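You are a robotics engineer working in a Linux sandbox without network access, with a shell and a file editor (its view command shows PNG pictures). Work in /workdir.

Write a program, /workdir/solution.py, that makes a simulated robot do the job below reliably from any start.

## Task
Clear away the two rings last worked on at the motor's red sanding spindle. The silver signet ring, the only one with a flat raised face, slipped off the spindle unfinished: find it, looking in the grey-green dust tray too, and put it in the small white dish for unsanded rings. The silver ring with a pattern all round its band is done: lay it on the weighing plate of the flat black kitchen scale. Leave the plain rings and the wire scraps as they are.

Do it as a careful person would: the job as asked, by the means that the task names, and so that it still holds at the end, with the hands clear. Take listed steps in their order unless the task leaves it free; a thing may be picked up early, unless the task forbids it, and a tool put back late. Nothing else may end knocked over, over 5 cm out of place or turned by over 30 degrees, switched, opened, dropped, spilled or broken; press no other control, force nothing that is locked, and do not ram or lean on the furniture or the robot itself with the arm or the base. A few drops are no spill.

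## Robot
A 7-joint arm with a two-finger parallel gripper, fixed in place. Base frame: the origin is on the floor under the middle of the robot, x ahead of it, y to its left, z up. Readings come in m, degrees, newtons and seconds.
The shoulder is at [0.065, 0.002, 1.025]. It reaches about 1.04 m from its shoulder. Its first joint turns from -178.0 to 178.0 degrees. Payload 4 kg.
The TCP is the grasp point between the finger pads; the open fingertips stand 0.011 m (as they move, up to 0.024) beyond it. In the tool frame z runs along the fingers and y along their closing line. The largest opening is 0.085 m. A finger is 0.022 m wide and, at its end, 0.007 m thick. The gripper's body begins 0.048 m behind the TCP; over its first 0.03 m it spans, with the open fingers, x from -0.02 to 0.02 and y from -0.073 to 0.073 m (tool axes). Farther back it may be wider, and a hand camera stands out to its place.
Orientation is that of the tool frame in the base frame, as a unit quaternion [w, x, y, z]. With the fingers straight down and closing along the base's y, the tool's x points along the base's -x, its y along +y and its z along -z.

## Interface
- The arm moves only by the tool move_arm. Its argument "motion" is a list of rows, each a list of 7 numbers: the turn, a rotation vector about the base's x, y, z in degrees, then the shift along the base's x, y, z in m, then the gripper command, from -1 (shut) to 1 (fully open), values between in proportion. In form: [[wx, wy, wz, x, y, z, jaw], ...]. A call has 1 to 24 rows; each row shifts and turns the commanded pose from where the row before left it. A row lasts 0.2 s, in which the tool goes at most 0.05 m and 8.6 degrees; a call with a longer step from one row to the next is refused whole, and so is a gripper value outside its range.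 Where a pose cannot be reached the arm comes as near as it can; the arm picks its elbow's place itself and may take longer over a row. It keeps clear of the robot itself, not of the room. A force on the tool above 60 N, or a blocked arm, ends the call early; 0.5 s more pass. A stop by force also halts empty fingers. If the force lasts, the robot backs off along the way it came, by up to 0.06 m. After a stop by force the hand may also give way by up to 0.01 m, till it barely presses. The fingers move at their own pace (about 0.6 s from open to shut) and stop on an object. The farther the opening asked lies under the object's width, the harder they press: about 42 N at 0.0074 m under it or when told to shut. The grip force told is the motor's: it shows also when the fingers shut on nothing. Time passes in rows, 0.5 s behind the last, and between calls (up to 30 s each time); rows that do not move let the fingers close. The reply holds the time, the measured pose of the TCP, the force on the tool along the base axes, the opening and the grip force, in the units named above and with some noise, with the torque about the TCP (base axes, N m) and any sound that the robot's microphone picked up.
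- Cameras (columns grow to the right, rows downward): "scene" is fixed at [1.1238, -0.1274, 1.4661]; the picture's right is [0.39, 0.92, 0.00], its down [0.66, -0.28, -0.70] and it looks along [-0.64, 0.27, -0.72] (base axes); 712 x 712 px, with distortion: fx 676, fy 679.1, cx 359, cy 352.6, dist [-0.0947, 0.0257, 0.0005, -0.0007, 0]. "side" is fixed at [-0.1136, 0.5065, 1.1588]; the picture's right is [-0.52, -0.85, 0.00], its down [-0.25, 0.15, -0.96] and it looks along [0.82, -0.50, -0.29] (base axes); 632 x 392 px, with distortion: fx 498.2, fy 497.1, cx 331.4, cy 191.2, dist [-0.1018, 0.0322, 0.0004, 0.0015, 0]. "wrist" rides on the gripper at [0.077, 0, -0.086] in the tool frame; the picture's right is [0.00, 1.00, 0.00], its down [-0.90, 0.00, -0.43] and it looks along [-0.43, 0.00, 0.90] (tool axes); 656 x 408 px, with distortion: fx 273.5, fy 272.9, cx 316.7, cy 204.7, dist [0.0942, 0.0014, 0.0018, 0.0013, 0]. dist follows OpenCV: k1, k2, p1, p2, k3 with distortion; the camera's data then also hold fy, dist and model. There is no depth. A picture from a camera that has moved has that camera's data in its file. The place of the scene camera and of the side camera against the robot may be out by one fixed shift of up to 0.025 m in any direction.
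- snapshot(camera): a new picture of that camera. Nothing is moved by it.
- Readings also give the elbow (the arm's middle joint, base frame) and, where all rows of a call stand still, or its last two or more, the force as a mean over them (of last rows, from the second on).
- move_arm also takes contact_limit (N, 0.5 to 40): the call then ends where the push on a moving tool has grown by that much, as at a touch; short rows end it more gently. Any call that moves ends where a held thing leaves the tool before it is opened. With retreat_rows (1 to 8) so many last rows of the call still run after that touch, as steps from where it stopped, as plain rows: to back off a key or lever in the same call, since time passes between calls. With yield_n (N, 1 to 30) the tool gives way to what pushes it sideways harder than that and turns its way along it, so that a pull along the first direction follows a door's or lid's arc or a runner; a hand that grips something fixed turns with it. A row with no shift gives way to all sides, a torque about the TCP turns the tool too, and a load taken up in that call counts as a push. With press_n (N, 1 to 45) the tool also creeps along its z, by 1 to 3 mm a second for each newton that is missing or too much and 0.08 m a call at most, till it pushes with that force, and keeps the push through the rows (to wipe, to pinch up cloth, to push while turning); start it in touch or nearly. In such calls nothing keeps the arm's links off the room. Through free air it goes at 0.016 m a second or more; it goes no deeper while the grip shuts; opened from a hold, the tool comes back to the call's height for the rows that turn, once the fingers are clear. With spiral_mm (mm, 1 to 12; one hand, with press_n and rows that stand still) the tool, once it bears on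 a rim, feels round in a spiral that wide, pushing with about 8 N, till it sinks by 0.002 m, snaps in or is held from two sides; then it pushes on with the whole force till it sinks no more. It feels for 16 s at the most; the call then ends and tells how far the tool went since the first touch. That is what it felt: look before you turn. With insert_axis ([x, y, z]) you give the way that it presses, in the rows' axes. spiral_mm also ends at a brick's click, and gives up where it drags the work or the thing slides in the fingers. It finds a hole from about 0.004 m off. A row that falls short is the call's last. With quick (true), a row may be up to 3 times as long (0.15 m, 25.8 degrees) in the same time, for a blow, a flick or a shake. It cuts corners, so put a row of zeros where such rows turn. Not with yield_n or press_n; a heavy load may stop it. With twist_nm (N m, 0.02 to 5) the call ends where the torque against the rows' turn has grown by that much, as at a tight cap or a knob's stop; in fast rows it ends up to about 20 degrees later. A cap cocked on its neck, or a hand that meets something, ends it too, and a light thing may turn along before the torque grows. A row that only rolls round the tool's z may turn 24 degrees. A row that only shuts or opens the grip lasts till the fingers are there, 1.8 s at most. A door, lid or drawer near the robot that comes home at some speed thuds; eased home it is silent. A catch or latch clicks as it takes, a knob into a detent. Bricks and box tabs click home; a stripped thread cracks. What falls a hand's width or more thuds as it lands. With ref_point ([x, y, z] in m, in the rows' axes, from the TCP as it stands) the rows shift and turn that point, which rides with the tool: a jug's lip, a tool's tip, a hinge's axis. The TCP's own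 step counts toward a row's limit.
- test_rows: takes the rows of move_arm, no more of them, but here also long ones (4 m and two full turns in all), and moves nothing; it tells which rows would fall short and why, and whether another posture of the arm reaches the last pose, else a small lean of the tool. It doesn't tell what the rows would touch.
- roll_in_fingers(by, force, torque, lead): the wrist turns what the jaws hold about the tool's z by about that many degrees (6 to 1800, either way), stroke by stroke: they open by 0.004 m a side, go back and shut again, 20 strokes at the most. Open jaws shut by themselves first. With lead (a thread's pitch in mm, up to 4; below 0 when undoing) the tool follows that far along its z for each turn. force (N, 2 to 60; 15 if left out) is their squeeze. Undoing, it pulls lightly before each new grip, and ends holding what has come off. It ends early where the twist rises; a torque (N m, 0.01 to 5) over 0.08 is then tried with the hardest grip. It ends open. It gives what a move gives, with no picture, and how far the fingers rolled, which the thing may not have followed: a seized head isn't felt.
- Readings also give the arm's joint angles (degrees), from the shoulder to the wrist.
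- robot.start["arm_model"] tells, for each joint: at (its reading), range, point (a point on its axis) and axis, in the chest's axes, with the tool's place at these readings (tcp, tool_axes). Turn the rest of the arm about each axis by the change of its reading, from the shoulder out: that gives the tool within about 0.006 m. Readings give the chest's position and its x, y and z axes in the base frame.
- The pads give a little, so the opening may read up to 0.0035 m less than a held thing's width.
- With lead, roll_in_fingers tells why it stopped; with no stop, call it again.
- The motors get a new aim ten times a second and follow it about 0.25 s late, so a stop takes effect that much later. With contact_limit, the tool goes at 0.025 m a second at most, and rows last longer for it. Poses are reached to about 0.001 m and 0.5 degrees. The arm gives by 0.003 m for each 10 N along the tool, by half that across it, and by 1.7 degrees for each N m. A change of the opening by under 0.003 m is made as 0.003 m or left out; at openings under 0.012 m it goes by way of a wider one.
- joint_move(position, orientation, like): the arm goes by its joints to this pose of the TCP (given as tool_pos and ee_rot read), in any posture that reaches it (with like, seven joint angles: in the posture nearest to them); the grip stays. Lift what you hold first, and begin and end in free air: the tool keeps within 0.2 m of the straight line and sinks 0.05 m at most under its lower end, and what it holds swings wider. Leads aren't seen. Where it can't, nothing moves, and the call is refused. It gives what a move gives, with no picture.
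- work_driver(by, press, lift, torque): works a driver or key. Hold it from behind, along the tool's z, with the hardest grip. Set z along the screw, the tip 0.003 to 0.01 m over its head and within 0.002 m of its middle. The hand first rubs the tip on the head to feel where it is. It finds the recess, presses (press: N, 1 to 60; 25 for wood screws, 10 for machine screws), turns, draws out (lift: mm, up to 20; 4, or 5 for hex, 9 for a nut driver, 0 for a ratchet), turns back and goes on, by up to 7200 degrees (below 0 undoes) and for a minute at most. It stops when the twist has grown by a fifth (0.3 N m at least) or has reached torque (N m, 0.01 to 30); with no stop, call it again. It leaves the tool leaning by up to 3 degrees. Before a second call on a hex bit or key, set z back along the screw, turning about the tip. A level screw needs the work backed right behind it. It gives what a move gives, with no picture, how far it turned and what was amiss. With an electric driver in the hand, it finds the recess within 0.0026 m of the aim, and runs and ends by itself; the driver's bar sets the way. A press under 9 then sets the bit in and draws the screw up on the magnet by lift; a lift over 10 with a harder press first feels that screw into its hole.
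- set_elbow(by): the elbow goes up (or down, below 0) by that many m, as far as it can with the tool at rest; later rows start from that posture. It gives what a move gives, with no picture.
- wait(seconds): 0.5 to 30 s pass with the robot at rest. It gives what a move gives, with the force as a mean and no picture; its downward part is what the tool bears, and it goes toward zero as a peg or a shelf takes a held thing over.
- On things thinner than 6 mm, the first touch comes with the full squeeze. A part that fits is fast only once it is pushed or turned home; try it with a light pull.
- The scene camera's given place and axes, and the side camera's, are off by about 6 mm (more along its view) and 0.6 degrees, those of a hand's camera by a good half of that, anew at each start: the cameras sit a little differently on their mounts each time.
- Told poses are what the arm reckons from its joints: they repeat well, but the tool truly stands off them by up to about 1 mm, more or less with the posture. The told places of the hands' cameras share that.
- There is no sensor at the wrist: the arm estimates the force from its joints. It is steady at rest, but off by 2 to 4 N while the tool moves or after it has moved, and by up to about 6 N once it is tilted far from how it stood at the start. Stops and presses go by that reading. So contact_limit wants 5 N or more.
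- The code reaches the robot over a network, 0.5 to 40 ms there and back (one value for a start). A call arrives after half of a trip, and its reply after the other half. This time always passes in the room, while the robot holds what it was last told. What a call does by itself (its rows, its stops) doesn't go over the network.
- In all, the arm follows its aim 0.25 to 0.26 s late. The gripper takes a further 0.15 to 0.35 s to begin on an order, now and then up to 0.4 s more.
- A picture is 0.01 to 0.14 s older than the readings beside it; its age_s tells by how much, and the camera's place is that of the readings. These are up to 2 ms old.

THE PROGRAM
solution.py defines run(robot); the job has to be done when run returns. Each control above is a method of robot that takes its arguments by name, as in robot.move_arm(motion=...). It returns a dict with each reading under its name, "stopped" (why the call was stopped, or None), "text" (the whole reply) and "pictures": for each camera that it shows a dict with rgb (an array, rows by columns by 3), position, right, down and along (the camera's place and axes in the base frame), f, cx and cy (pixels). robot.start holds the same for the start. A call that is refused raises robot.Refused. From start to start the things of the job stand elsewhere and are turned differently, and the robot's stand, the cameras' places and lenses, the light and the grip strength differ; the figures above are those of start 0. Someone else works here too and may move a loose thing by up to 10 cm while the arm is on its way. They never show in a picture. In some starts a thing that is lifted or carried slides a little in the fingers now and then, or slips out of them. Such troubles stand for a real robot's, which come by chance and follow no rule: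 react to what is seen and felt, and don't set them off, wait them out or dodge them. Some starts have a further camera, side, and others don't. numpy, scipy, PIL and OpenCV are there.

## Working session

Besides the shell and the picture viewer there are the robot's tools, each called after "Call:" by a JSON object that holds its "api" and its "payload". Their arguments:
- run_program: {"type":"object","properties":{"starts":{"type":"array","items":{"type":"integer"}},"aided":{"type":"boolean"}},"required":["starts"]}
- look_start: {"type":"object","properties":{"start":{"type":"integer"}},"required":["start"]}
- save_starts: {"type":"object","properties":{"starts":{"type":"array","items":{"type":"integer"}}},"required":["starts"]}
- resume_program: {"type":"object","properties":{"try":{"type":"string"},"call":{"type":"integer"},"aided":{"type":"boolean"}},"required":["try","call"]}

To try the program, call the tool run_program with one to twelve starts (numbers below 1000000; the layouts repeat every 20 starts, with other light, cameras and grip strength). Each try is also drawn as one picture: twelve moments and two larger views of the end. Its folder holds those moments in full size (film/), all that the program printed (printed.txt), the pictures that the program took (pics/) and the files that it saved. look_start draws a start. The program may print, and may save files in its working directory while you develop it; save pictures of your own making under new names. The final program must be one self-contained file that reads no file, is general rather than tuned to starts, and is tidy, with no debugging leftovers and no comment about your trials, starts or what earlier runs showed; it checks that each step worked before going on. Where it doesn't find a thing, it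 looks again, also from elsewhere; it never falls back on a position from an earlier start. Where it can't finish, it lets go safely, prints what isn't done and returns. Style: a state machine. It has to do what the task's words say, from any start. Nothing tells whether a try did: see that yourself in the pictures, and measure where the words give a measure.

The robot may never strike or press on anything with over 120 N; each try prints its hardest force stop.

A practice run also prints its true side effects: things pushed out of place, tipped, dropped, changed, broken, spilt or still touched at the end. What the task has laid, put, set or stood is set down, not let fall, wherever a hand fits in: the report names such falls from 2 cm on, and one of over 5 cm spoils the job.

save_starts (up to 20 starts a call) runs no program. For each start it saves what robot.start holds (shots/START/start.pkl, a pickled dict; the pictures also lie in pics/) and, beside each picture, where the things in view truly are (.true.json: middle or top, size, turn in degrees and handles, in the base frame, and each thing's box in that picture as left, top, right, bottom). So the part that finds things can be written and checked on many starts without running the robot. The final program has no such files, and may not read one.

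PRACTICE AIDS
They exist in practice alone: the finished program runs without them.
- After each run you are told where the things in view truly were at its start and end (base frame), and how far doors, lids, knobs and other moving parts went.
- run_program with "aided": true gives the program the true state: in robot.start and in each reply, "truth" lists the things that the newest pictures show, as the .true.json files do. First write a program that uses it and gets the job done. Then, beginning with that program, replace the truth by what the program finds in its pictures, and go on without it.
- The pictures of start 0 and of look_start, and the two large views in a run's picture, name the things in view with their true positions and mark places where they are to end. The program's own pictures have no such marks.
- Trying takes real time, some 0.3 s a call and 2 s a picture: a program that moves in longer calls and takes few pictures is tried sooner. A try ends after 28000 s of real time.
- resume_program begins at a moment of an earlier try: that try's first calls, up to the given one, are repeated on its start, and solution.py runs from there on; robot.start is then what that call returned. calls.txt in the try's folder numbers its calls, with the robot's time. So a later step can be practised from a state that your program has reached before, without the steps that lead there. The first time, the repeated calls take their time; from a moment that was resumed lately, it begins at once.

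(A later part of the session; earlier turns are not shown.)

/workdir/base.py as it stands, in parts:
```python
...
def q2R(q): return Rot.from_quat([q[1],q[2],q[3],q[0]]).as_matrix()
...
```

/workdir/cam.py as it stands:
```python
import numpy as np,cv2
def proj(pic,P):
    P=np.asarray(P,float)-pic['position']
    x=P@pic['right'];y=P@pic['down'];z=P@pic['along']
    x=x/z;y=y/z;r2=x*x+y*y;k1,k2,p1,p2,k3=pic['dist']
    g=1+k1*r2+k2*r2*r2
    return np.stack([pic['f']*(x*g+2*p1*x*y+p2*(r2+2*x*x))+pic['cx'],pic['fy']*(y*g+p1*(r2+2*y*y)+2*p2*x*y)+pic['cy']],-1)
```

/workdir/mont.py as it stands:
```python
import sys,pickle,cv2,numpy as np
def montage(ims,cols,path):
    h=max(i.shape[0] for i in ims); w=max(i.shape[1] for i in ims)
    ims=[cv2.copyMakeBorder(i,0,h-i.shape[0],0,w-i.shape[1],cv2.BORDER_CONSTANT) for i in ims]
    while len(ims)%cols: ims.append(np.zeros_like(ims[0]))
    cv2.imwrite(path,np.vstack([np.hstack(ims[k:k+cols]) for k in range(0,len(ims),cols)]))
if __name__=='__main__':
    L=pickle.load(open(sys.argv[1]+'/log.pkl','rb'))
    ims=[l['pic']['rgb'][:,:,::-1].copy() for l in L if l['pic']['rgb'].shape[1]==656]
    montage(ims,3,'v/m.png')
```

View /workdir/v/m.png

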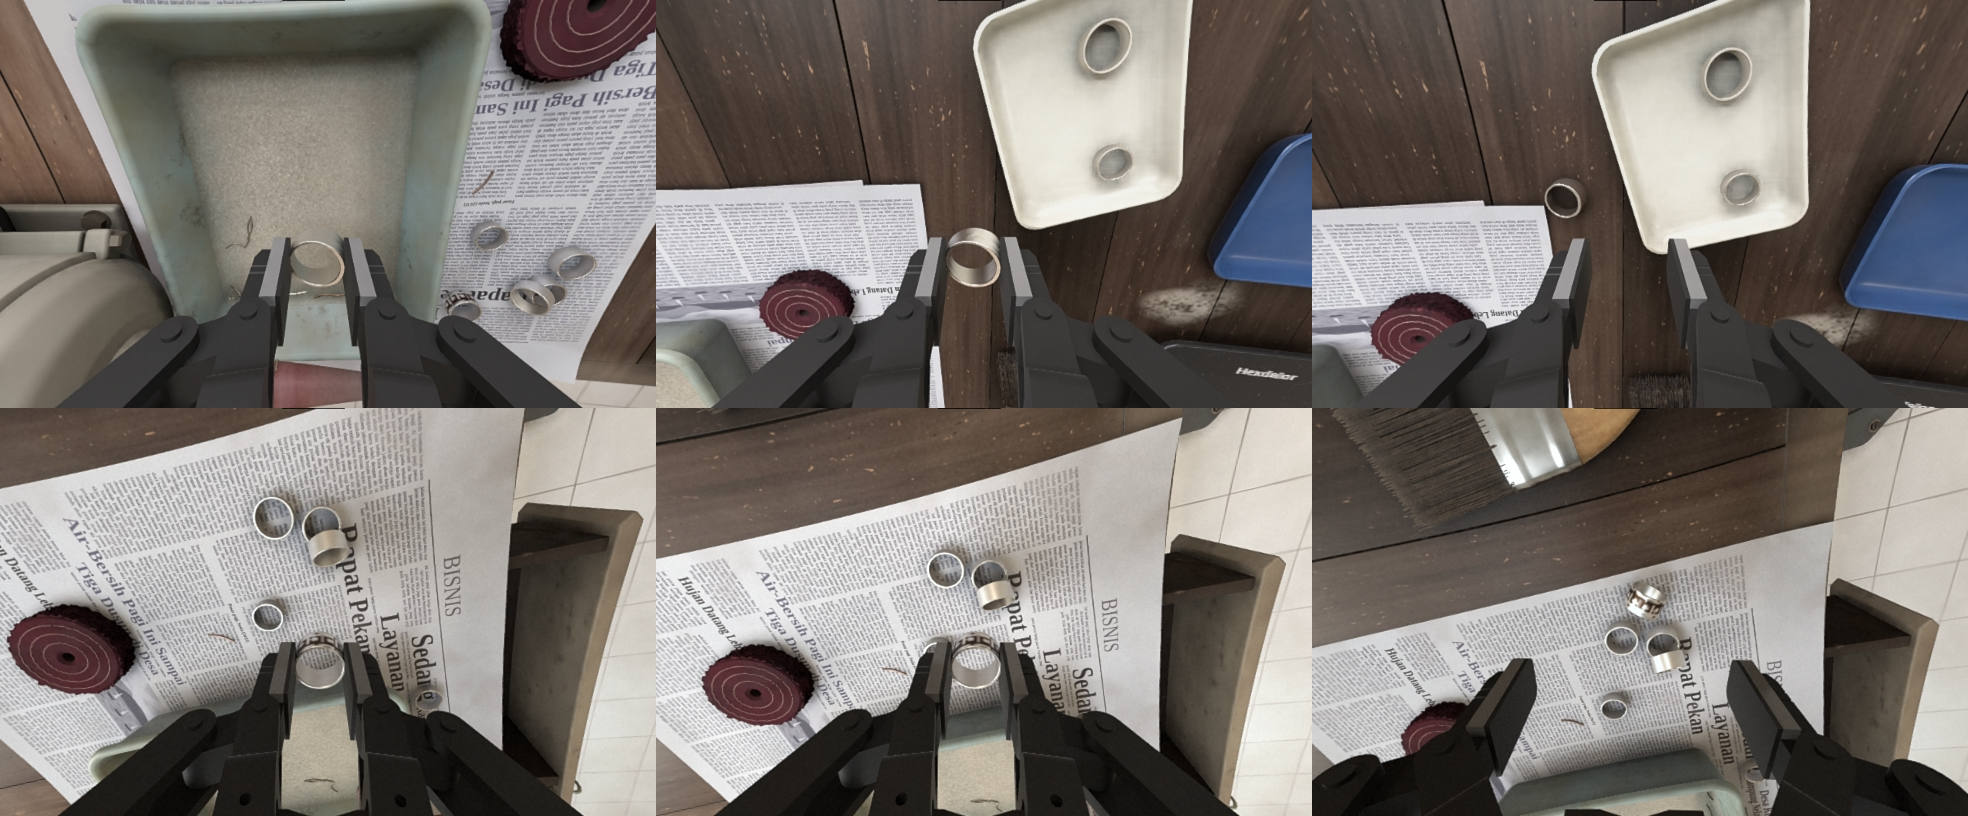

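```bash
cd /workdir; cat > ba_ref.py <<'E'
import pickle,cv2,numpy as np,sys,glob,json
from scipy.optimize import least_squares
from scipy.spatial.transform import Rotation as Rot
from base import q2R
from cam import proj
def axes(p): return np.c_[p['right'],p['down'],p['along']]
def rect(p,c,half,res,z):
    u=np.arange(-half,half,res); X,Y=np.meshgrid(c[0]+u,c[1]+u)
    P=np.dstack([X,Y,np.full_like(X,z)]); m=proj(p,P).astype('f4')
    d=(P-p['position'])@p['along']
    g=cv2.cvtColor(p['rgb'],cv2.COLOR_RGB2GRAY)
    im=cv2.remap(g,m[...,0],m[...,1],cv2.INTER_CUBIC)
    ok=(d>0.03)&(m[...,0]>4)&(m[...,0]<651)&(m[...,1]>4)&(m[...,1]<225)
    return im,ok,m
def run(path):
    L=[l for l in pickle.load(open(path+'/log.pkl','rb')) if l['pic']['rgb'].shape[1]==656 and l['pic']['position'][2]>0.9][:16]
    M=[]
    for l in L:
        R=q2R(l['state']['ee_rot']); M.append(np.r_[R.T@(l['pic']['position']-l['state']['tool_pos']),(R.T@axes(l['pic'])).ravel()])
    M=np.array(M)
    sift=cv2.SIFT_create(1500,contrastThreshold=0.02); F=[]
    for l in L:
        im,ok,m=rect(l['pic'],[0.55,0.2],0.4,0.001,0.762)
        k,d=sift.detectAndCompute(im,ok.astype('u1')); xy=np.array([q.pt for q in k],'f4')
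        px=np.c_[cv2.remap(m[...,0],xy[:,:1],xy[:,1:],1),cv2.remap(m[...,1],xy[:,:1],xy[:,1:],1)]
        F.append((xy,d,px))
    I=[];J=[];A=[];B=[]
    for i in range(len(L)):
        for j in range(i):
            for a,b in cv2.BFMatcher().knnMatch(F[i][1],F[j][1],k=2):
                if a.distance<0.7*b.distance and np.linalg.norm(F[i][0][a.queryIdx]-F[j][0][a.trainIdx])<25:
                    I.append(i);J.append(j);A.append(F[i][2][a.queryIdx]);B.append(F[j][2][a.trainIdx])
    I,J,A,B=map(np.array,(I,J,A,B)); p=L[0]['pic']
    Rs=np.array([axes(l['pic']) for l in L]);Cs=np.array([l['pic']['position'] for l in L])
    def res(x,full=False):
        K=np.array([[p['f']*(1+x[7]),0,p['cx']],[0,p['fy']*(1+x[7]),p['cy']],[0,0,1]]); D=p['dist']+[x[8],0,0,0,0]
        dR=Rot.from_rotvec(x[3:6]).as_matrix(); out=[]
        for idx,U in((I,A),(J,B)):
            n=cv2.undistortPoints(U[:,None].astype('f8'),K,D)[:,0]; n=np.c_[n,np.ones(len(n))]@dR.T
            d=np.einsum('nij,nj->ni',Rs[idx],n); c=Cs[idx]+Rs[idx]@x[:3]
            out.append(c+d*((x[6]-c[:,2])/d[:,2])[:,None])
        return ((out[0]-out[1])[:,:2]*1000).ravel()
    x0=np.zeros(9);x0[6]=0.761
    r=least_squares(lambda y:res(np.r_[y,0,0]),x0[:7],loss='cauchy',f_scale=0.5,x_scale=0.001); x=r.x
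    r2=least_squares(res,np.r_[x,0,0],loss='cauchy',f_scale=0.5,x_scale=0.001)
    print(path[-7:],len(I),'mount',np.round(M[:,:3].mean(0)*1000,1),np.round(M[:,:3].std(0)*1000,2),'t',np.round(x[:3]*1000,1),'r',np.round(np.degrees(x[3:6]),2),'z %.4f'%x[6],'med %.2f'%np.median(abs(r.fun)),'| f %.4f k %.4f z %.4f'%(r2.x[7],r2.x[8],r2.x[6]))
    return x
if __name__=='__main__':
    out={p:run(p).tolist() for p in sorted(glob.glob('runs/006*'))}
    json.dump(out,open('ba_ref.json','w'))
E
time python3 ba_ref.py
```

```text
start10 2537 mount [ 77.3   0.6 -86.3] [0.72 0.59 0.2 ] t [-0.3  0.2  7. ] r [-0.04  0.2   0.03] z 0.7621 med 0.27 | f -0.0018 k -0.0012 z 0.7628
start13 2712 mount [ 77.9  -0.5 -86.4] [0.87 0.91 0.25] t [-2.6 -3.7 -2.7] r [-0.07  0.16 -0.1 ] z 0.7612 med 0.28 | f -0.0022 k 0.0004 z 0.7621
start15 2413 mount [ 75.9   0.7 -86.6] [0.85 0.95 0.25] t [4.1 2.  2. ] r [ 0.2   0.12 -0.2 ] z 0.7629 med 0.25 | f 0.0001 k 0.0014 z 0.7628
start17 2474 mount [ 76.6   0.7 -86.4] [0.61 0.49 0.13] t [-2.3  1.2 -4.7] r [ 0.09 -0.09 -0.37] z 0.7609 med 0.30 | f 0.0001 k -0.0010 z 0.7610
start18 2817 mount [ 76.3  -1.1 -86.5] [0.87 0.85 0.25] t [-1.4 -1.2 -1.1] r [-0.34  0.09 -0.51] z 0.7604 med 0.32 | f 0.0000 k 0.0010 z 0.7604
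start19 2491 mount [ 76.8  -1.1 -86.1] [0.82 0.72 0.19] t [ 3.7  0.  -9.6] r [-0.17  0.11  0.11] z 0.7621 med 0.31 | f -0.0006 k 0.0001 z 0.7624
start22 2954 mount [ 76.7  -1.2 -86.5] [0.86 0.74 0.21] t [-0.2  2.1 -2.8] r [ 0.22 -0.4  -0.11] z 0.7631 med 0.26 | f 0.0005 k -0.0009 z 0.7628
start41 2410 mount [ 75.7   0.1 -86.6] [0.78 0.92 0.21] t [-3.6 -0.3 -3.1] r [-0.26  0.53  0.03] z 0.7604 med 0.33 | f 0.0003 k -0.0012 z 0.7603
_start8 2957 mount [ 77.5   0.5 -86.4] [0.71 0.62 0.25] t [ 0.9 -1.2 -2.1] r [ 0.28  0.01 -0.11] z 0.7616 med 0.28 | f 0.0003 k 0.0003 z 0.7615
_start9 1751 mount [ 77.   -0.8 -86.4] [0.72 0.62 0.16] t [-2.7 -1.2  0.5] r [ 0.28  0.15 -0.21] z 0.7617 med 0.28 | f -0.0003 k -0.0022 z 0.7619/workdir/ba_ref.py:9: RuntimeWarning: overflow encountered in cast
  P=np.dstack([X,Y,np.full_like(X,z)]); m=proj(p,P).astype('f4')

real	0m21.270s
user	0m25.362s
sys	0m2.841s
```

```bash
cd /workdir; cat > dev.py <<'E'
import pickle,cv2,numpy as np,json,glob
from scipy.spatial.transform import Rotation as Rot
from cam import proj
from mont import montage
REF=json.load(open('ba_ref.json'))
def load(path):
    L=[l for l in pickle.load(open(path+'/log.pkl','rb')) if l['pic']['rgb'].shape[1]==656]
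    x=np.array(REF[path])
    for l in L:
        p=l['pic'];A=np.c_[p['right'],p['down'],p['along']]
        p['position']=p['position']+A@x[:3]+[0,0,0.761-x[6]]; A=A@Rot.from_rotvec(x[3:6]).as_matrix()
        p['right'],p['down'],p['along']=A.T
    return L
def rect(p,x0,x1,y0,y1,res,z):
    X,Y=np.meshgrid(np.arange(x0,x1,res),np.arange(y0,y1,res),indexing='ij')
    P=np.dstack([X,Y,np.full_like(X,z)]); m=np.clip(proj(p,P),-1e4,1e4).astype('f4')
    d=(P-p['position'])@p['along']
    im=cv2.remap(p['rgb'],m[...,0],m[...,1],cv2.INTER_CUBIC)
    ok=(d>0.03)&(m[...,0]>2)&(m[...,0]<653)&(m[...,1]>3)&((m[...,1]<225)|((abs(m[...,0]-317)<80)&(m[...,1]<370)))
    return im,ok
E
python3 - <<'E'
from dev import *
ims=[]
for path in sorted(REF)[:9]:
    L=load(path)[:4]
    R=[rect(l['pic'],0.25,0.95,-0.35,0.7,0.0016,0.775) for l in L]
    S=np.array([np.where(ok[...,None],im,np.nan) for im,ok in R])
    ims.append(np.nan_to_num(np.nanmedian(S,0)).astype('u1')[:,:,::-1])
montage(ims,3,'v/m.png')
E
```

```text
<stdin>:7: RuntimeWarning: All-NaN slice encountered
```

View /workdir/v/m.png

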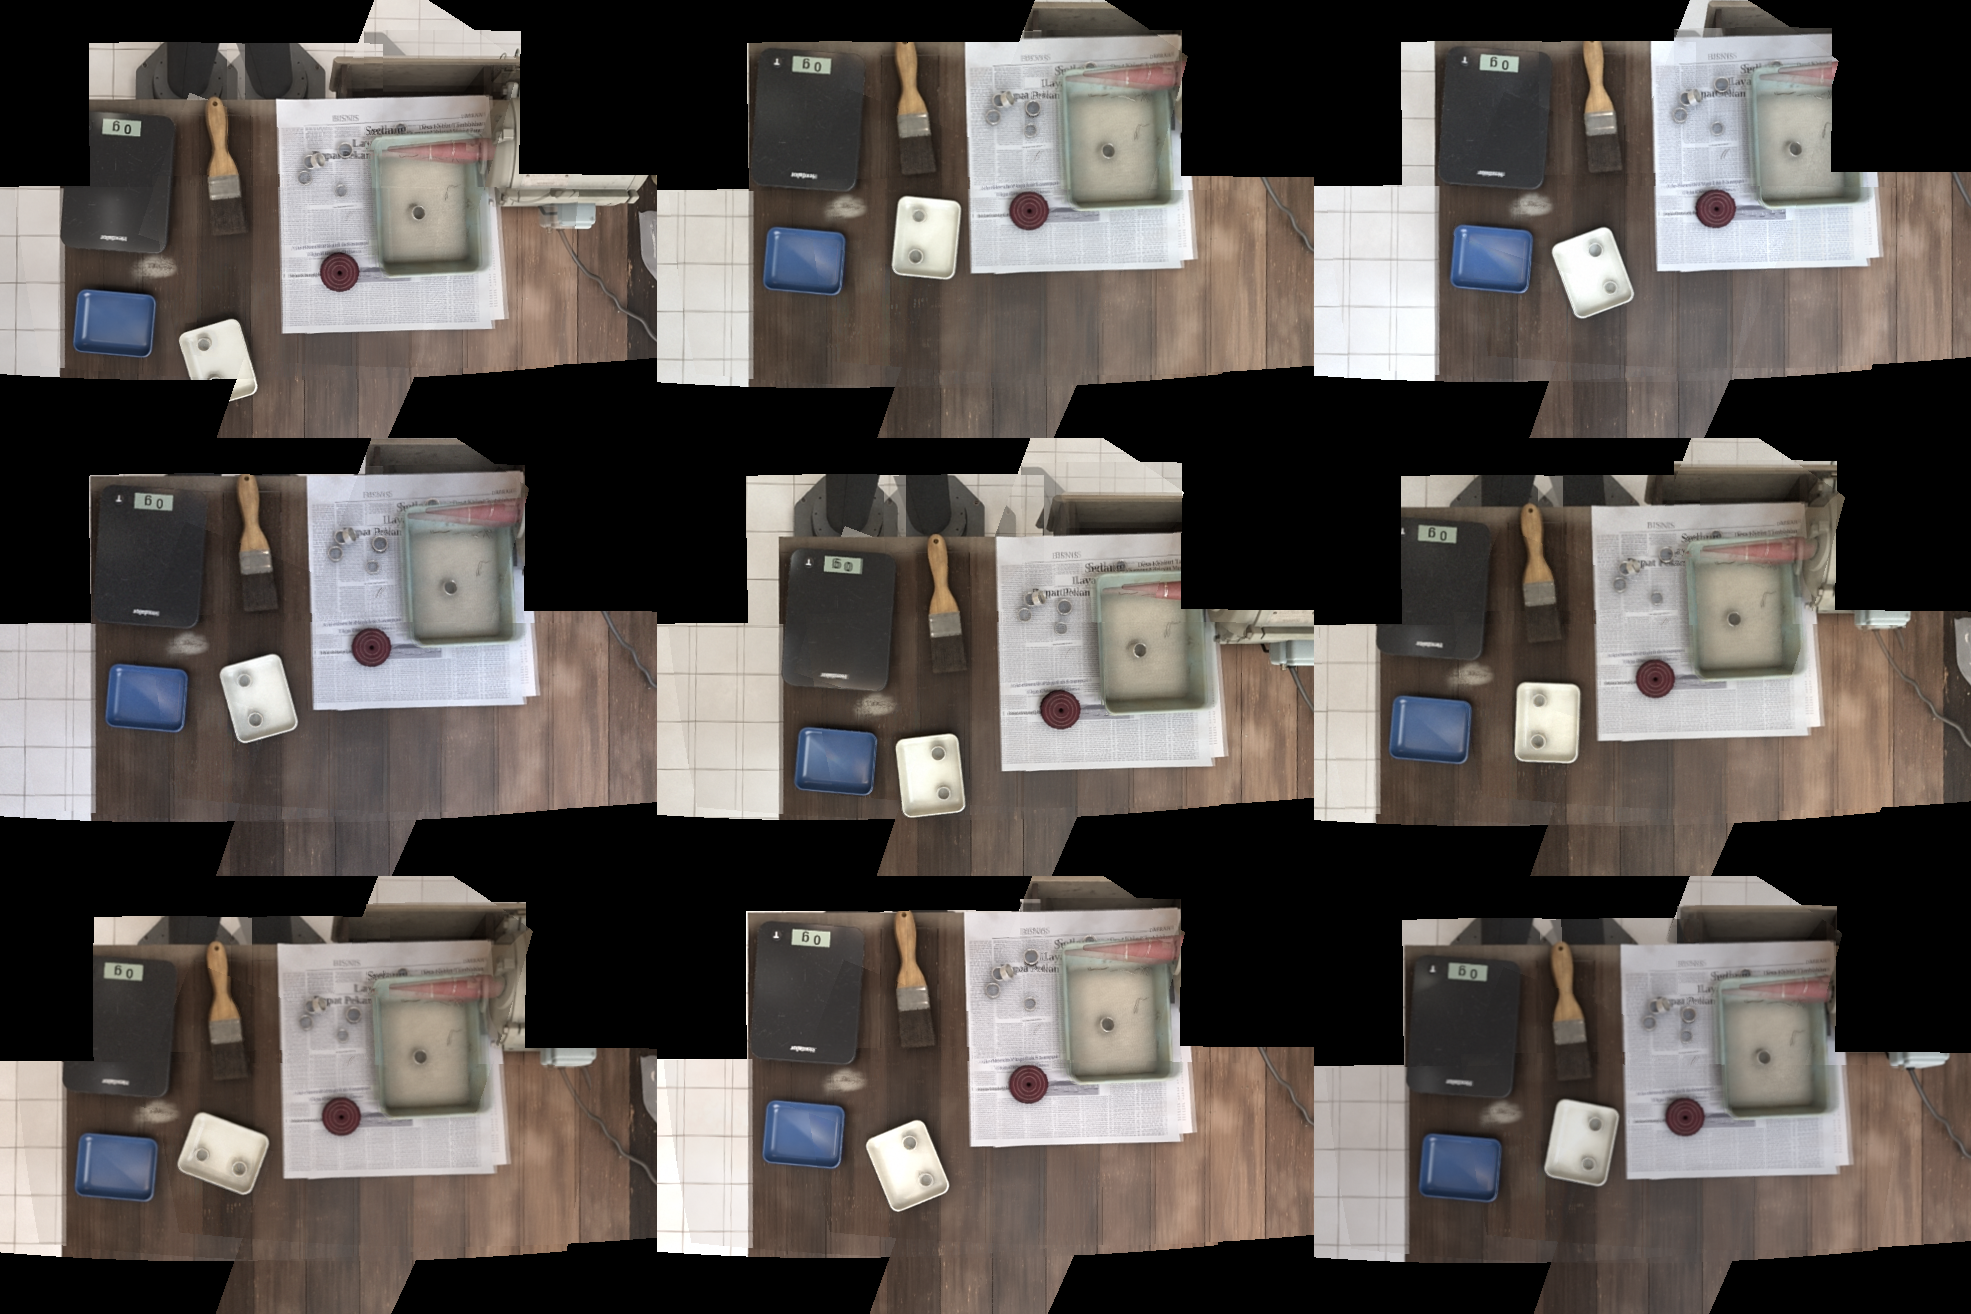

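```bash
cd /workdir; python3 - <<'E'
from dev import *
ims=[]
for path in [sorted(REF)[i] for i in (0,2,3,6,8)]:
    L=load(path); t=[t for l in L for t in l['truth'] if 'scale pan' in t['name']][0]['top']
    V=[l for l in L if l['tag']=='patterned_mid'][:4]
    R=[rect(l['pic'],t[0]-0.125,t[0]+0.025,t[1]+0.275,t[1]+0.425,0.0004,0.773) for l in V]
    S=np.array([np.where(ok[...,None],im,np.nan) for im,ok in R])
    ims+=[np.nan_to_num(s).astype('u1')[:,:,::-1] for s in S]
    ims.append(np.nan_to_num(np.nanmean(S,0)).astype('u1')[:,:,::-1])
montage(ims,5,'v/m.png')
E
```

```text
(no output)
```

View /workdir/v/m.png

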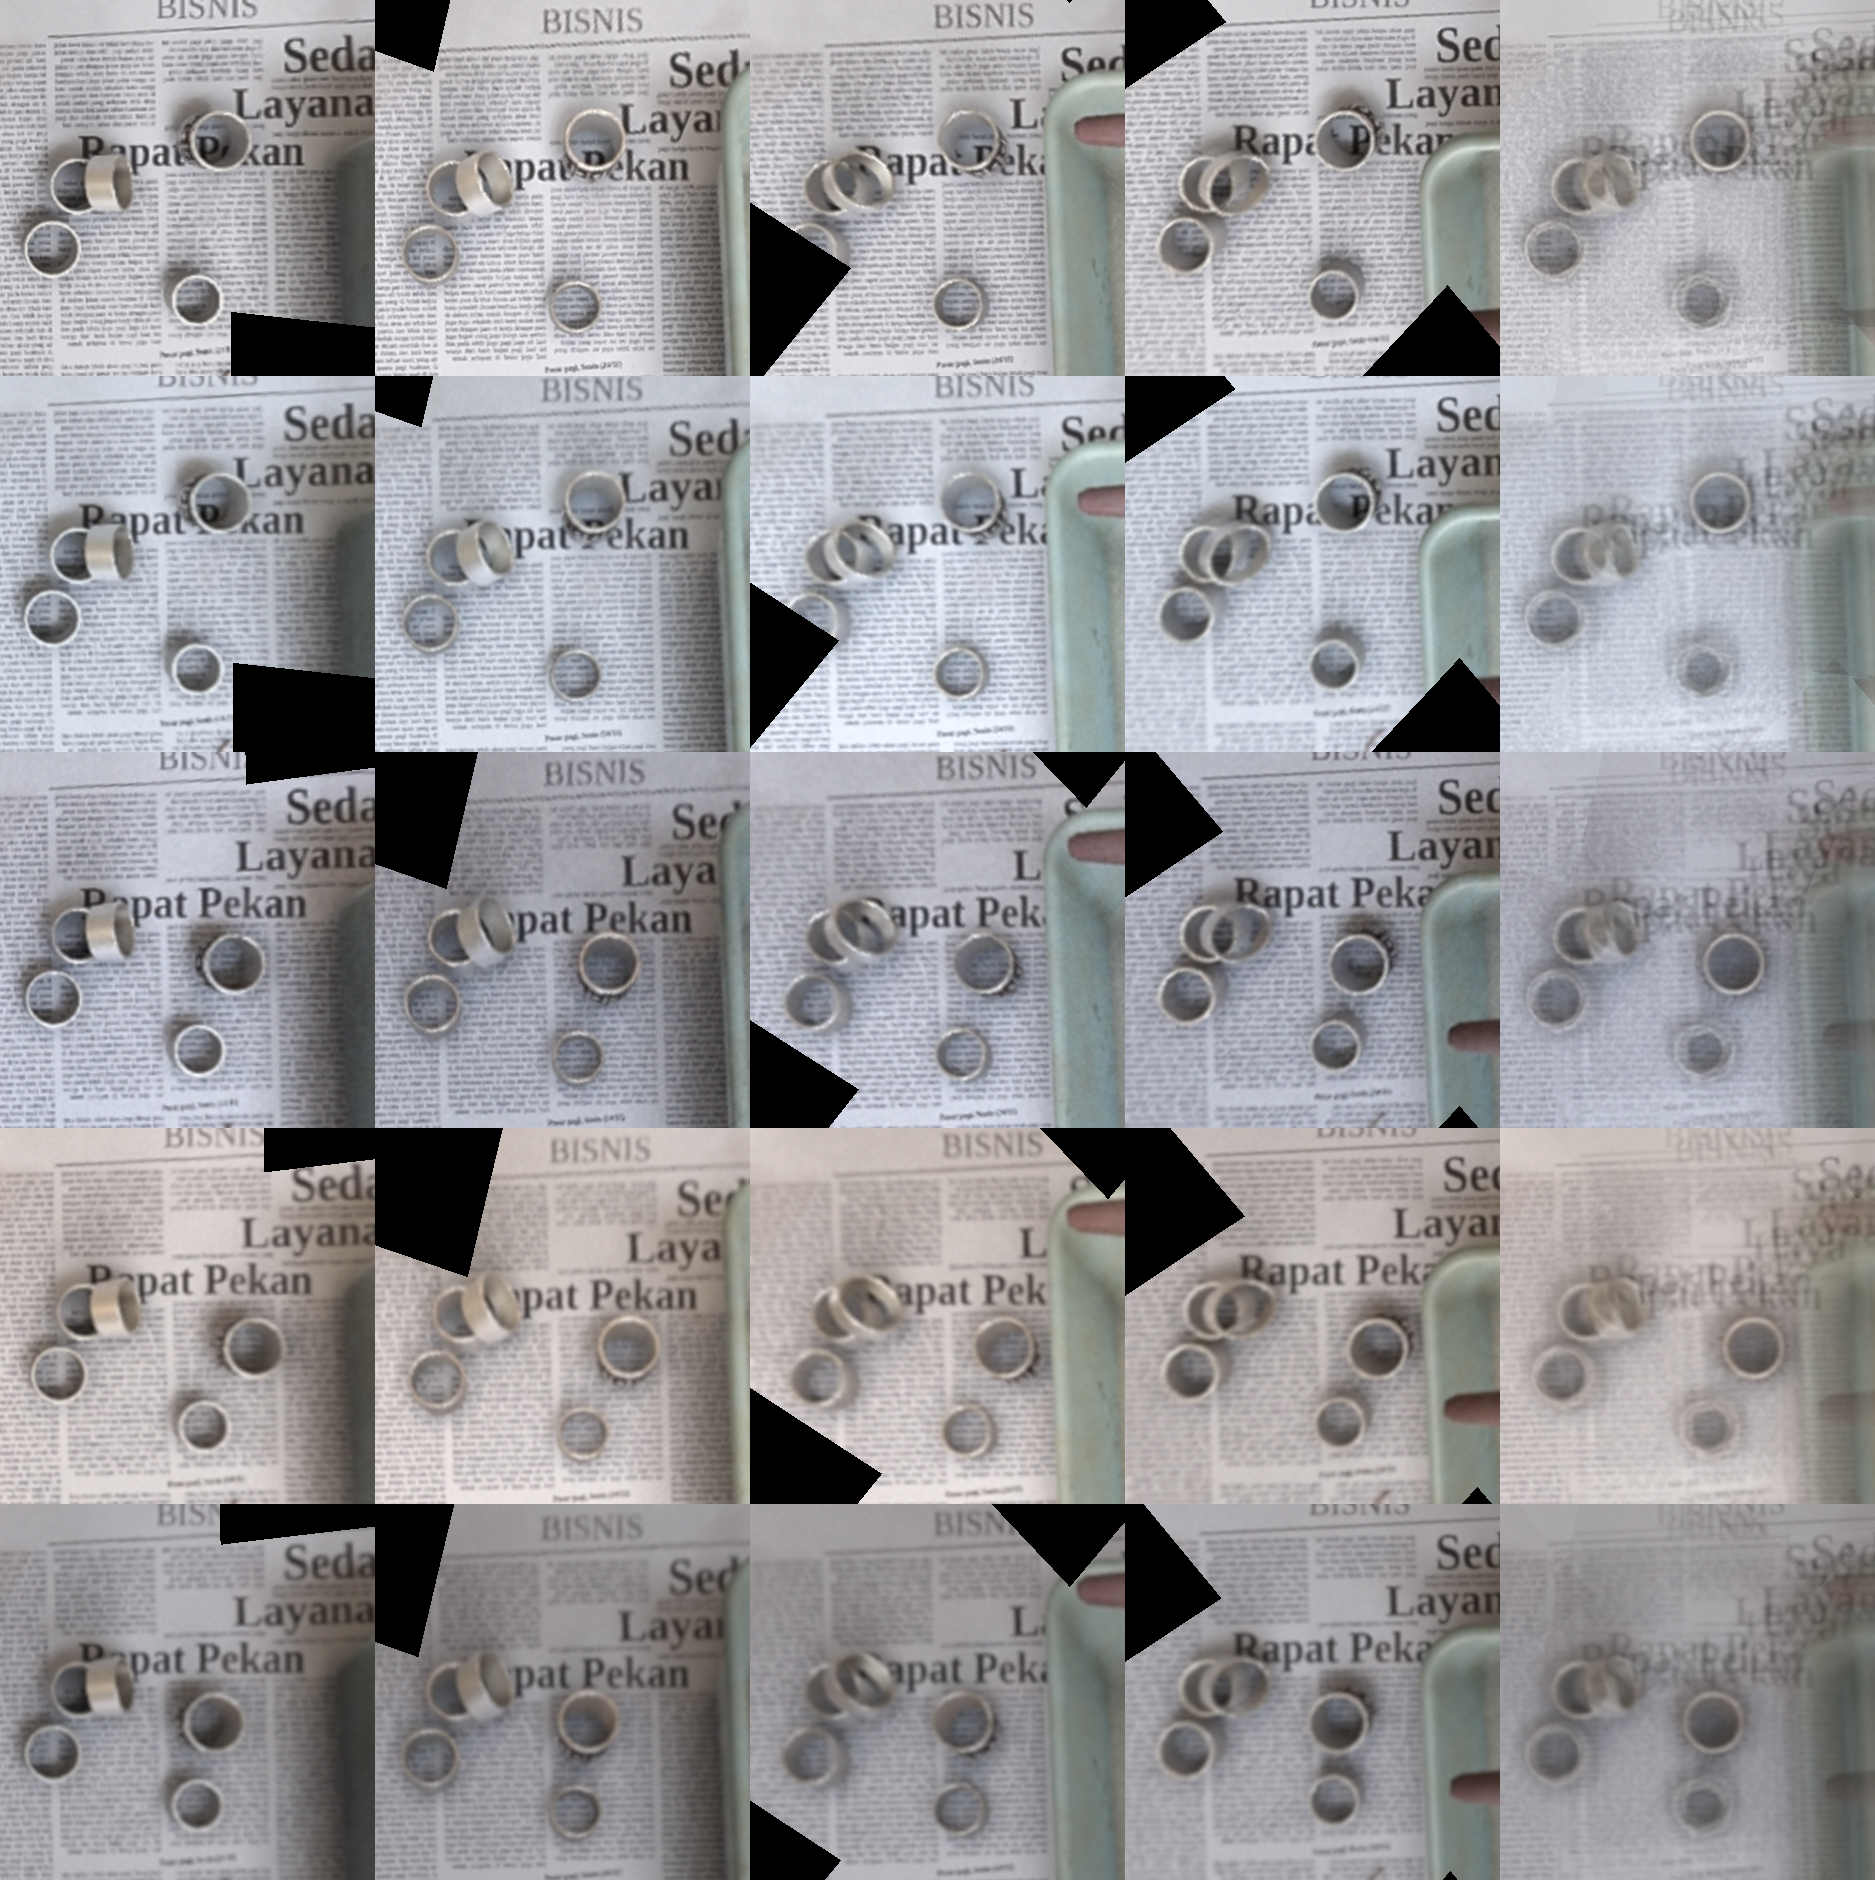

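```bash
cd /workdir; python3 - <<'E'
from dev import *
import pickle
ims=[]
L=load('runs/006_start18'); o=np.array([0.558,-0.061,0])
def grid(im,a0,b0,res,step=0.02):
    im=im[:,:,::-1].copy()
    for k in np.arange(np.ceil(a0/step),a0/step+im.shape[0]*res/step):
        y=int((k*step-a0)/res); cv2.line(im,(0,y),(3000,y),(0,160,0),1); cv2.putText(im,'%d'%round(k*step*100),(2,y-2),0,0.4,(255,0,0))
    for k in np.arange(np.ceil(b0/step),b0/step+im.shape[1]*res/step):
        x=int((k*step-b0)/res); cv2.line(im,(x,0),(x,3000),(0,160,0),1); cv2.putText(im,'%d'%round(k*step*100),(x+2,12),0,0.4,(255,0,0))
    return im
for i,z in((0,0.845),(3,0.845),(0,0.805)):
    im,_=rect(L[i]['pic'],o[0]-0.16,o[0]+0.14,o[1]+0.38,o[1]+0.76,0.0004,z); ims.append(grid(im,-0.16,0.38,0.0004))
p=pickle.load(open('shots/4/start.pkl','rb'))['pictures']['scene']
p=pickle.load(open('shots/10/start.pkl','rb'))['pictures']['scene']; o=np.array([0.558,-0.161,0])
Z,Y=np.meshgrid(-np.arange(-1.03,-0.73,0.0004),np.arange(0.38,0.76,0.0004),indexing='ij')
m=proj(p,np.dstack([np.full_like(Z,o[0]-0.047),Y+o[1],Z])).astype('f4')
ims.append(grid(cv2.remap(p['rgb'],m[...,0],m[...,1],cv2.INTER_CUBIC),-1.03,0.38,0.0004))
montage(ims,2,'v/m.png')
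E
```

```text
(no output)
```

View /workdir/v/m.png

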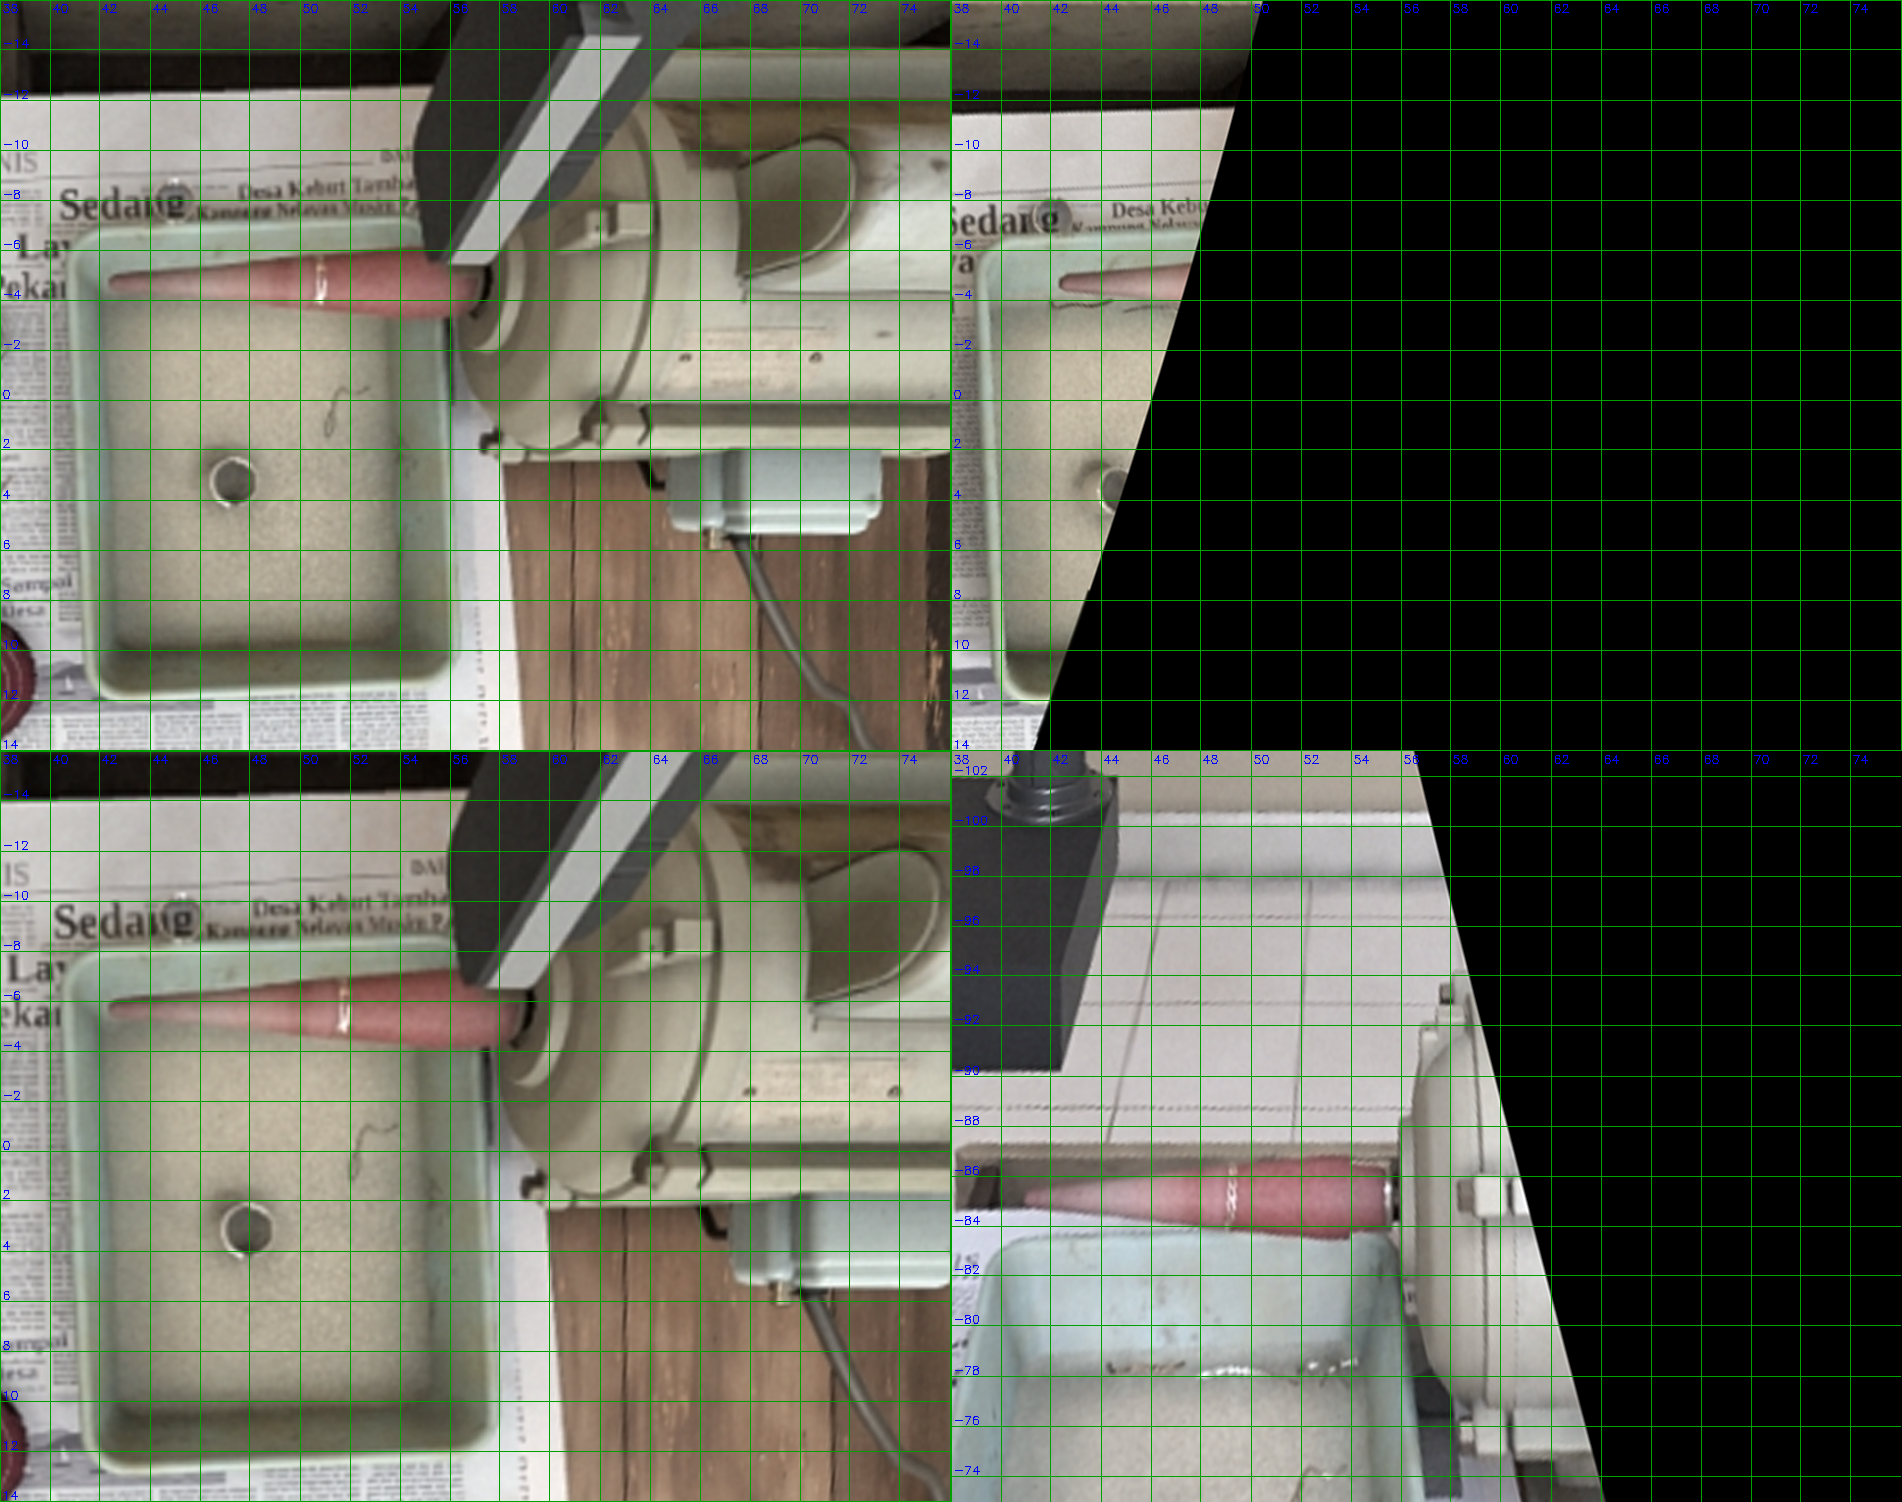

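```bash
cd /workdir; cat > ring1.py <<'E'
from dev import *
import time
from scipy import ndimage as ni
from scipy.optimize import minimize
def ridge(p,dist,s1=0.0005,s2=0.0014):
    g=np.log(cv2.cvtColor(p['rgb'],cv2.COLOR_RGB2GRAY).astype('f4')+12); k=p['f']/dist
    a=max(0.7,s1*k); b=max(1.7,s2*k)
    return np.tanh((cv2.GaussianBlur(g,(0,0),a)-cv2.GaussianBlur(g,(0,0),b))/0.08)
def samp(p,img,P):
    m=np.clip(proj(p,P),-1e4,1e4).astype('f4'); sh=m.shape[:-1]; m=m.reshape(-1,sh[-1],2)
    ok=(m[...,0]>2)&(m[...,0]<653)&(m[...,1]>3)&(m[...,1]<405)&((m[...,1]<225)|(abs(m[...,0]-317)<80))
    return (cv2.remap(img,m[...,0],m[...,1],cv2.INTER_LINEAR)*ok).reshape(sh),ok.reshape(sh)
def frame(n):
    a=np.cross(n,[0,1,0.01]) if abs(n[1])<0.9 else np.cross(n,[1,0,0]); a/=np.linalg.norm(a); return a,np.cross(n,a)
def circle(c,n,r,k=36):
    a,b=frame(n); t=np.arange(k)*2*np.pi/k
    return c+r*(np.cos(t)[:,None]*a+np.sin(t)[:,None]*b)
def normals():
    out=[np.array([0,0,1.])]
    for t in (13,26,39,52,65,78,90):
        k=int(round(360*np.sin(np.radians(t))/14)); 
        for a in np.arange(k//2 if t==90 else k)*2*np.pi/k:
            s=np.sin(np.radians(t)); out.append(np.array([s*np.cos(a),s*np.sin(a),np.cos(np.radians(t))]))
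    return out
def search(V,c,half):
    res=0.001; g=np.arange(-half-0.012,half+0.0121,res); zs=0.759+np.arange(48)*res
    Z,X,Y=np.meshgrid(zs,c[0]+g,c[1]+g,indexing='ij'); P=np.stack([X,Y,Z],-1)
    S=np.zeros(Z.shape,'f4');N=np.zeros(Z.shape,'f4'); R=[]
    for p in V:
        r=ridge(p,(c-p['position'])@p['along']); R.append(r); v,ok=samp(p,r,P); S+=v;N+=ok
    S/=np.sqrt(np.maximum(N,1)*len(V))
    n=len(g)-24; best=np.full((n,n),-1,'f4'); arg=np.zeros((n,n,3),int); NN=normals()
    for i,nm in enumerate(NN):
        for r in (9.7,10.9):
            off=np.round(circle(0,nm,r,32)).astype(int); h=off[:,2].max(); lo=h+2; hi=min(48-h,lo+22)
            acc=np.zeros((hi-lo,n,n),'f4')
            for a,b,z in off: acc+=S[lo+z:hi+z,12+a:12+a+n,12+b:12+b+n]
            m=acc.max(0)/32; up=m>best; best[up]=m[up]; arg[up]=np.c_[np.full(up.sum(),i),np.full(up.sum(),r*10),acc.argmax(0)[up]+lo]
    pk=np.argwhere(best==ni.maximum_filter(best,9)); pk=sorted(pk,key=lambda q:-best[tuple(q)])[:12]
    out=[]
    for q in pk:
        i,r,z=arg[tuple(q)]; c0=np.array([c[0]+g[12+q[0]],c[1]+g[12+q[1]],zs[z]]); a,b=frame(NN[i])
        def un(x): 
            nm=NN[i]+a*x[3]/11+b*x[4]/11; return c0+x[:3]/1000,nm/np.linalg.norm(nm),(r/10+x[5])/1000
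        def f(x):
            P=circle(*un(x),48)[None]; vs=[samp(p,im,P) for p,im in zip(V,R)]
            return -np.mean(sum(v for v,o in vs)/np.sqrt(np.maximum(sum(o for v,o in vs),1)*len(V)))+max(0,abs(r/10+x[5]-10.4)-1.2)
        o=minimize(f,np.zeros(6),method='Nelder-Mead',options=dict(initial_simplex=np.vstack([np.zeros(6),0.6*np.eye(6)]),xatol=0.05,fatol=1e-3))
        out.append((-o.fun,best[tuple(q)],*un(o.x)))
    return sorted(out,key=lambda o:-o[0])
if __name__=='__main__':
  for path in sorted(REF)[::2]:
    L=load(path)
    for tag,name in(('patterned_mid','patterned'),('signet_mid','signet')):
        V=[l for l in L if l['tag']==tag][:4 if name=='patterned' else 3]; T={tuple(t['centre']):t for l in V for t in l['truth'] if 'ring' in t['name'] and 'dish' not in t['name']}
        c=np.array([t for t in T.values() if name in t['name']][0]['centre']); t0=time.time()
        out=search([l['pic'] for l in V],c,0.07); print(path,tag,round(time.time()-t0,1))
        for s,s0,cc,n,r in out[:7 if name=='patterned' else 2]:
            t=min(T.values(),key=lambda t:np.linalg.norm(t['centre']-cc))
            print('   %.2f %.2f'%(s,s0),np.round((cc-t['centre'])*1000,1),'z %.1f tilt %.0f r %.1f'%(cc[2]*1000-761,np.degrees(np.arccos(abs(n[2]))),r*1000),t['name'][:30],t['tilt'])
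E
python3 ring1.py
```

```text
runs/006_start10 patterned_mid 1.5
   0.81 0.64 [ 1.2 -1.2  7. ] z 13.0 tilt 1 r 11.4 large patterned polished silve 0
   0.78 0.63 [ 1.5 -1.   4.1] z 8.1 tilt 0 r 9.9 small narrow plain cast silver 0
   0.70 0.59 [ 1.3 -1.5  5.1] z 9.1 tilt 2 r 10.9 mid-size wide plain cast silve 0
   0.65 0.51 [ 1.4 -1.6  5. ] z 10.0 tilt 6 r 10.7 mid-size wide plain polished s 0
   0.47 0.43 [ 6.6 -3.  16.2] z 22.2 tilt 62 r 11.1 large patterned polished silve 0
   0.47 0.42 [  7.2 -39.9   5.8] z 8.8 tilt 78 r 9.4 small narrow plain cast silver 0
   0.46 0.41 [ 2.1 -7.   0.8] z 11.8 tilt 88 r 9.3 mid-size wide plain polished s 49
runs/006_start10 signet_mid 1.4
   0.76 0.53 [ 1.2 -0.6  5.2] z 14.2 tilt 12 r 11.5 large polished silver signet r 7
   0.42 0.36 [14.7 -1.1 17.8] z 26.8 tilt 80 r 9.3 large polished silver signet r 7
runs/006_start15 patterned_mid 1.5
   0.77 0.63 [-1.4 -1.2  7.2] z 13.2 tilt 2 r 11.4 large patterned polished silve 0
   0.73 0.65 [-1.1 -0.7  4.1] z 8.1 tilt 1 r 9.9 small narrow plain cast silver 0
   0.69 0.59 [-1.3 -1.5  5.2] z 9.2 tilt 1 r 10.9 mid-size wide plain cast silve 0
   0.63 0.58 [-1.1 -1.4  5. ] z 10.0 tilt 4 r 10.8 mid-size wide plain polished s 0
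   0.54 0.39 [-1.7  2.8  4.1] z 15.1 tilt 48 r 11.0 mid-size wide plain polished s 49
   0.49 0.39 [-1.3 -5.6  1.4] z 12.4 tilt 82 r 10.2 mid-size wide plain polished s 49
   0.45 0.39 [-2.9 15.4  2.8] z 8.8 tilt 73 r 9.4 large patterned polished silve 0
runs/006_start15 signet_mid 1.3
   0.73 0.55 [-1.3 -0.4  5.6] z 14.6 tilt 12 r 11.4 large polished silver signet r 7
   0.39 0.36 [-0.7 -7.1  0.5] z 9.5 tilt 63 r 9.3 large polished silver signet r 7
runs/006_start18 patterned_mid 1.5
   0.86 0.59 [-0.7  1.7  7.4] z 13.4 tilt 1 r 11.5 large patterned polished silve 0
   0.81 0.78 [-0.1  0.9  5.6] z 9.6 tilt 1 r 10.9 mid-size wide plain cast silve 0
   0.78 0.65 [0.1 1.6 4.3] z 8.3 tilt 0 r 10.0 small narrow plain cast silver 0
   0.66 0.61 [-0.1  2.1  5.4] z 10.4 tilt 5 r 10.9 mid-size wide plain polished s 0
   0.56 0.42 [-0.6  5.   4.5] z 15.5 tilt 48 r 11.1 mid-size wide plain polished s 49
   0.54 0.44 [-29.7   3.6   0.5] z 6.5 tilt 49 r 10.3 large patterned polished silve 0
   0.53 0.44 [-28.5  -4.5   3.5] z 9.5 tilt 60 r 9.4 large patterned polished silve 0
runs/006_start18 signet_mid 1.3
   0.78 0.58 [-0.1  2.3  5.9] z 14.9 tilt 13 r 11.5 large polished silver signet r 7
   0.39 0.35 [13.1  2.1 17.1] z 26.1 tilt 80 r 9.2 large polished silver signet r 7
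runs/006_start22 patterned_mid 1.4
   0.80 0.69 [0.  1.2 7.2] z 13.2 tilt 1 r 11.4 large patterned polished silve 0
   0.62 0.53 [0.4 1.7 4.2] z 8.2 tilt 0 r 10.0 small narrow plain cast silver 0
   0.56 0.50 [0.4 2.  4.9] z 9.9 tilt 9 r 10.7 mid-size wide plain polished s 0
   0.53 0.44 [-0.3  4.9  4.3] z 15.3 tilt 49 r 10.9 mid-size wide plain polished s 49
   0.45 0.41 [10.1 -7.   6.5] z 17.5 tilt 88 r 9.2 mid-size wide plain polished s 49
   0.44 0.36 [ 5.  -2.4  2. ] z 13.0 tilt 85 r 9.2 mid-size wide plain polished s 49
   0.44 0.38 [-0.7 -1.6  4. ] z 15.0 tilt 88 r 9.2 mid-size wide plain polished s 49
runs/006_start22 signet_mid 1.4
   0.73 0.60 [0.  2.  5.7] z 14.7 tilt 11 r 11.5 large polished silver signet r 7
   0.40 0.37 [ 3.4 -5.  -0.2] z 8.8 tilt 69 r 9.2 large polished silver signet r 7
runs/006_start8 patterned_mid 1.4
   0.76 0.62 [ 0.5 -0.8  7.5] z 13.5 tilt 1 r 11.4 large patterned polished silve 0
   0.66 0.62 [ 1.  -1.3  5.4] z 9.4 tilt 1 r 10.9 mid-size wide plain cast silve 0
   0.62 0.55 [ 1.2 -0.8  4.3] z 8.3 tilt 1 r 10.0 small narrow plain cast silver 0
   0.58 0.54 [ 1.  -1.1  5.3] z 10.3 tilt 5 r 10.8 mid-size wide plain polished s 0
   0.48 0.37 [0.7 2.8 4.4] z 15.4 tilt 48 r 11.1 mid-size wide plain polished s 49
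   0.46 0.39 [ 0.8 -5.4  2.1] z 13.1 tilt 84 r 10.0 mid-size wide plain polished s 49
   0.44 0.38 [10.7 -9.7  7.5] z 18.5 tilt 86 r 9.2 mid-size wide plain polished s 49
runs/006_start8 signet_mid 1.3
   0.70 0.58 [ 1.  -0.2  5.3] z 14.3 tilt 11 r 11.5 large polished silver signet r 7
   0.40 0.37 [14.2 -1.3 17.3] z 26.3 tilt 78 r 9.8 large polished silver signet r 7
```

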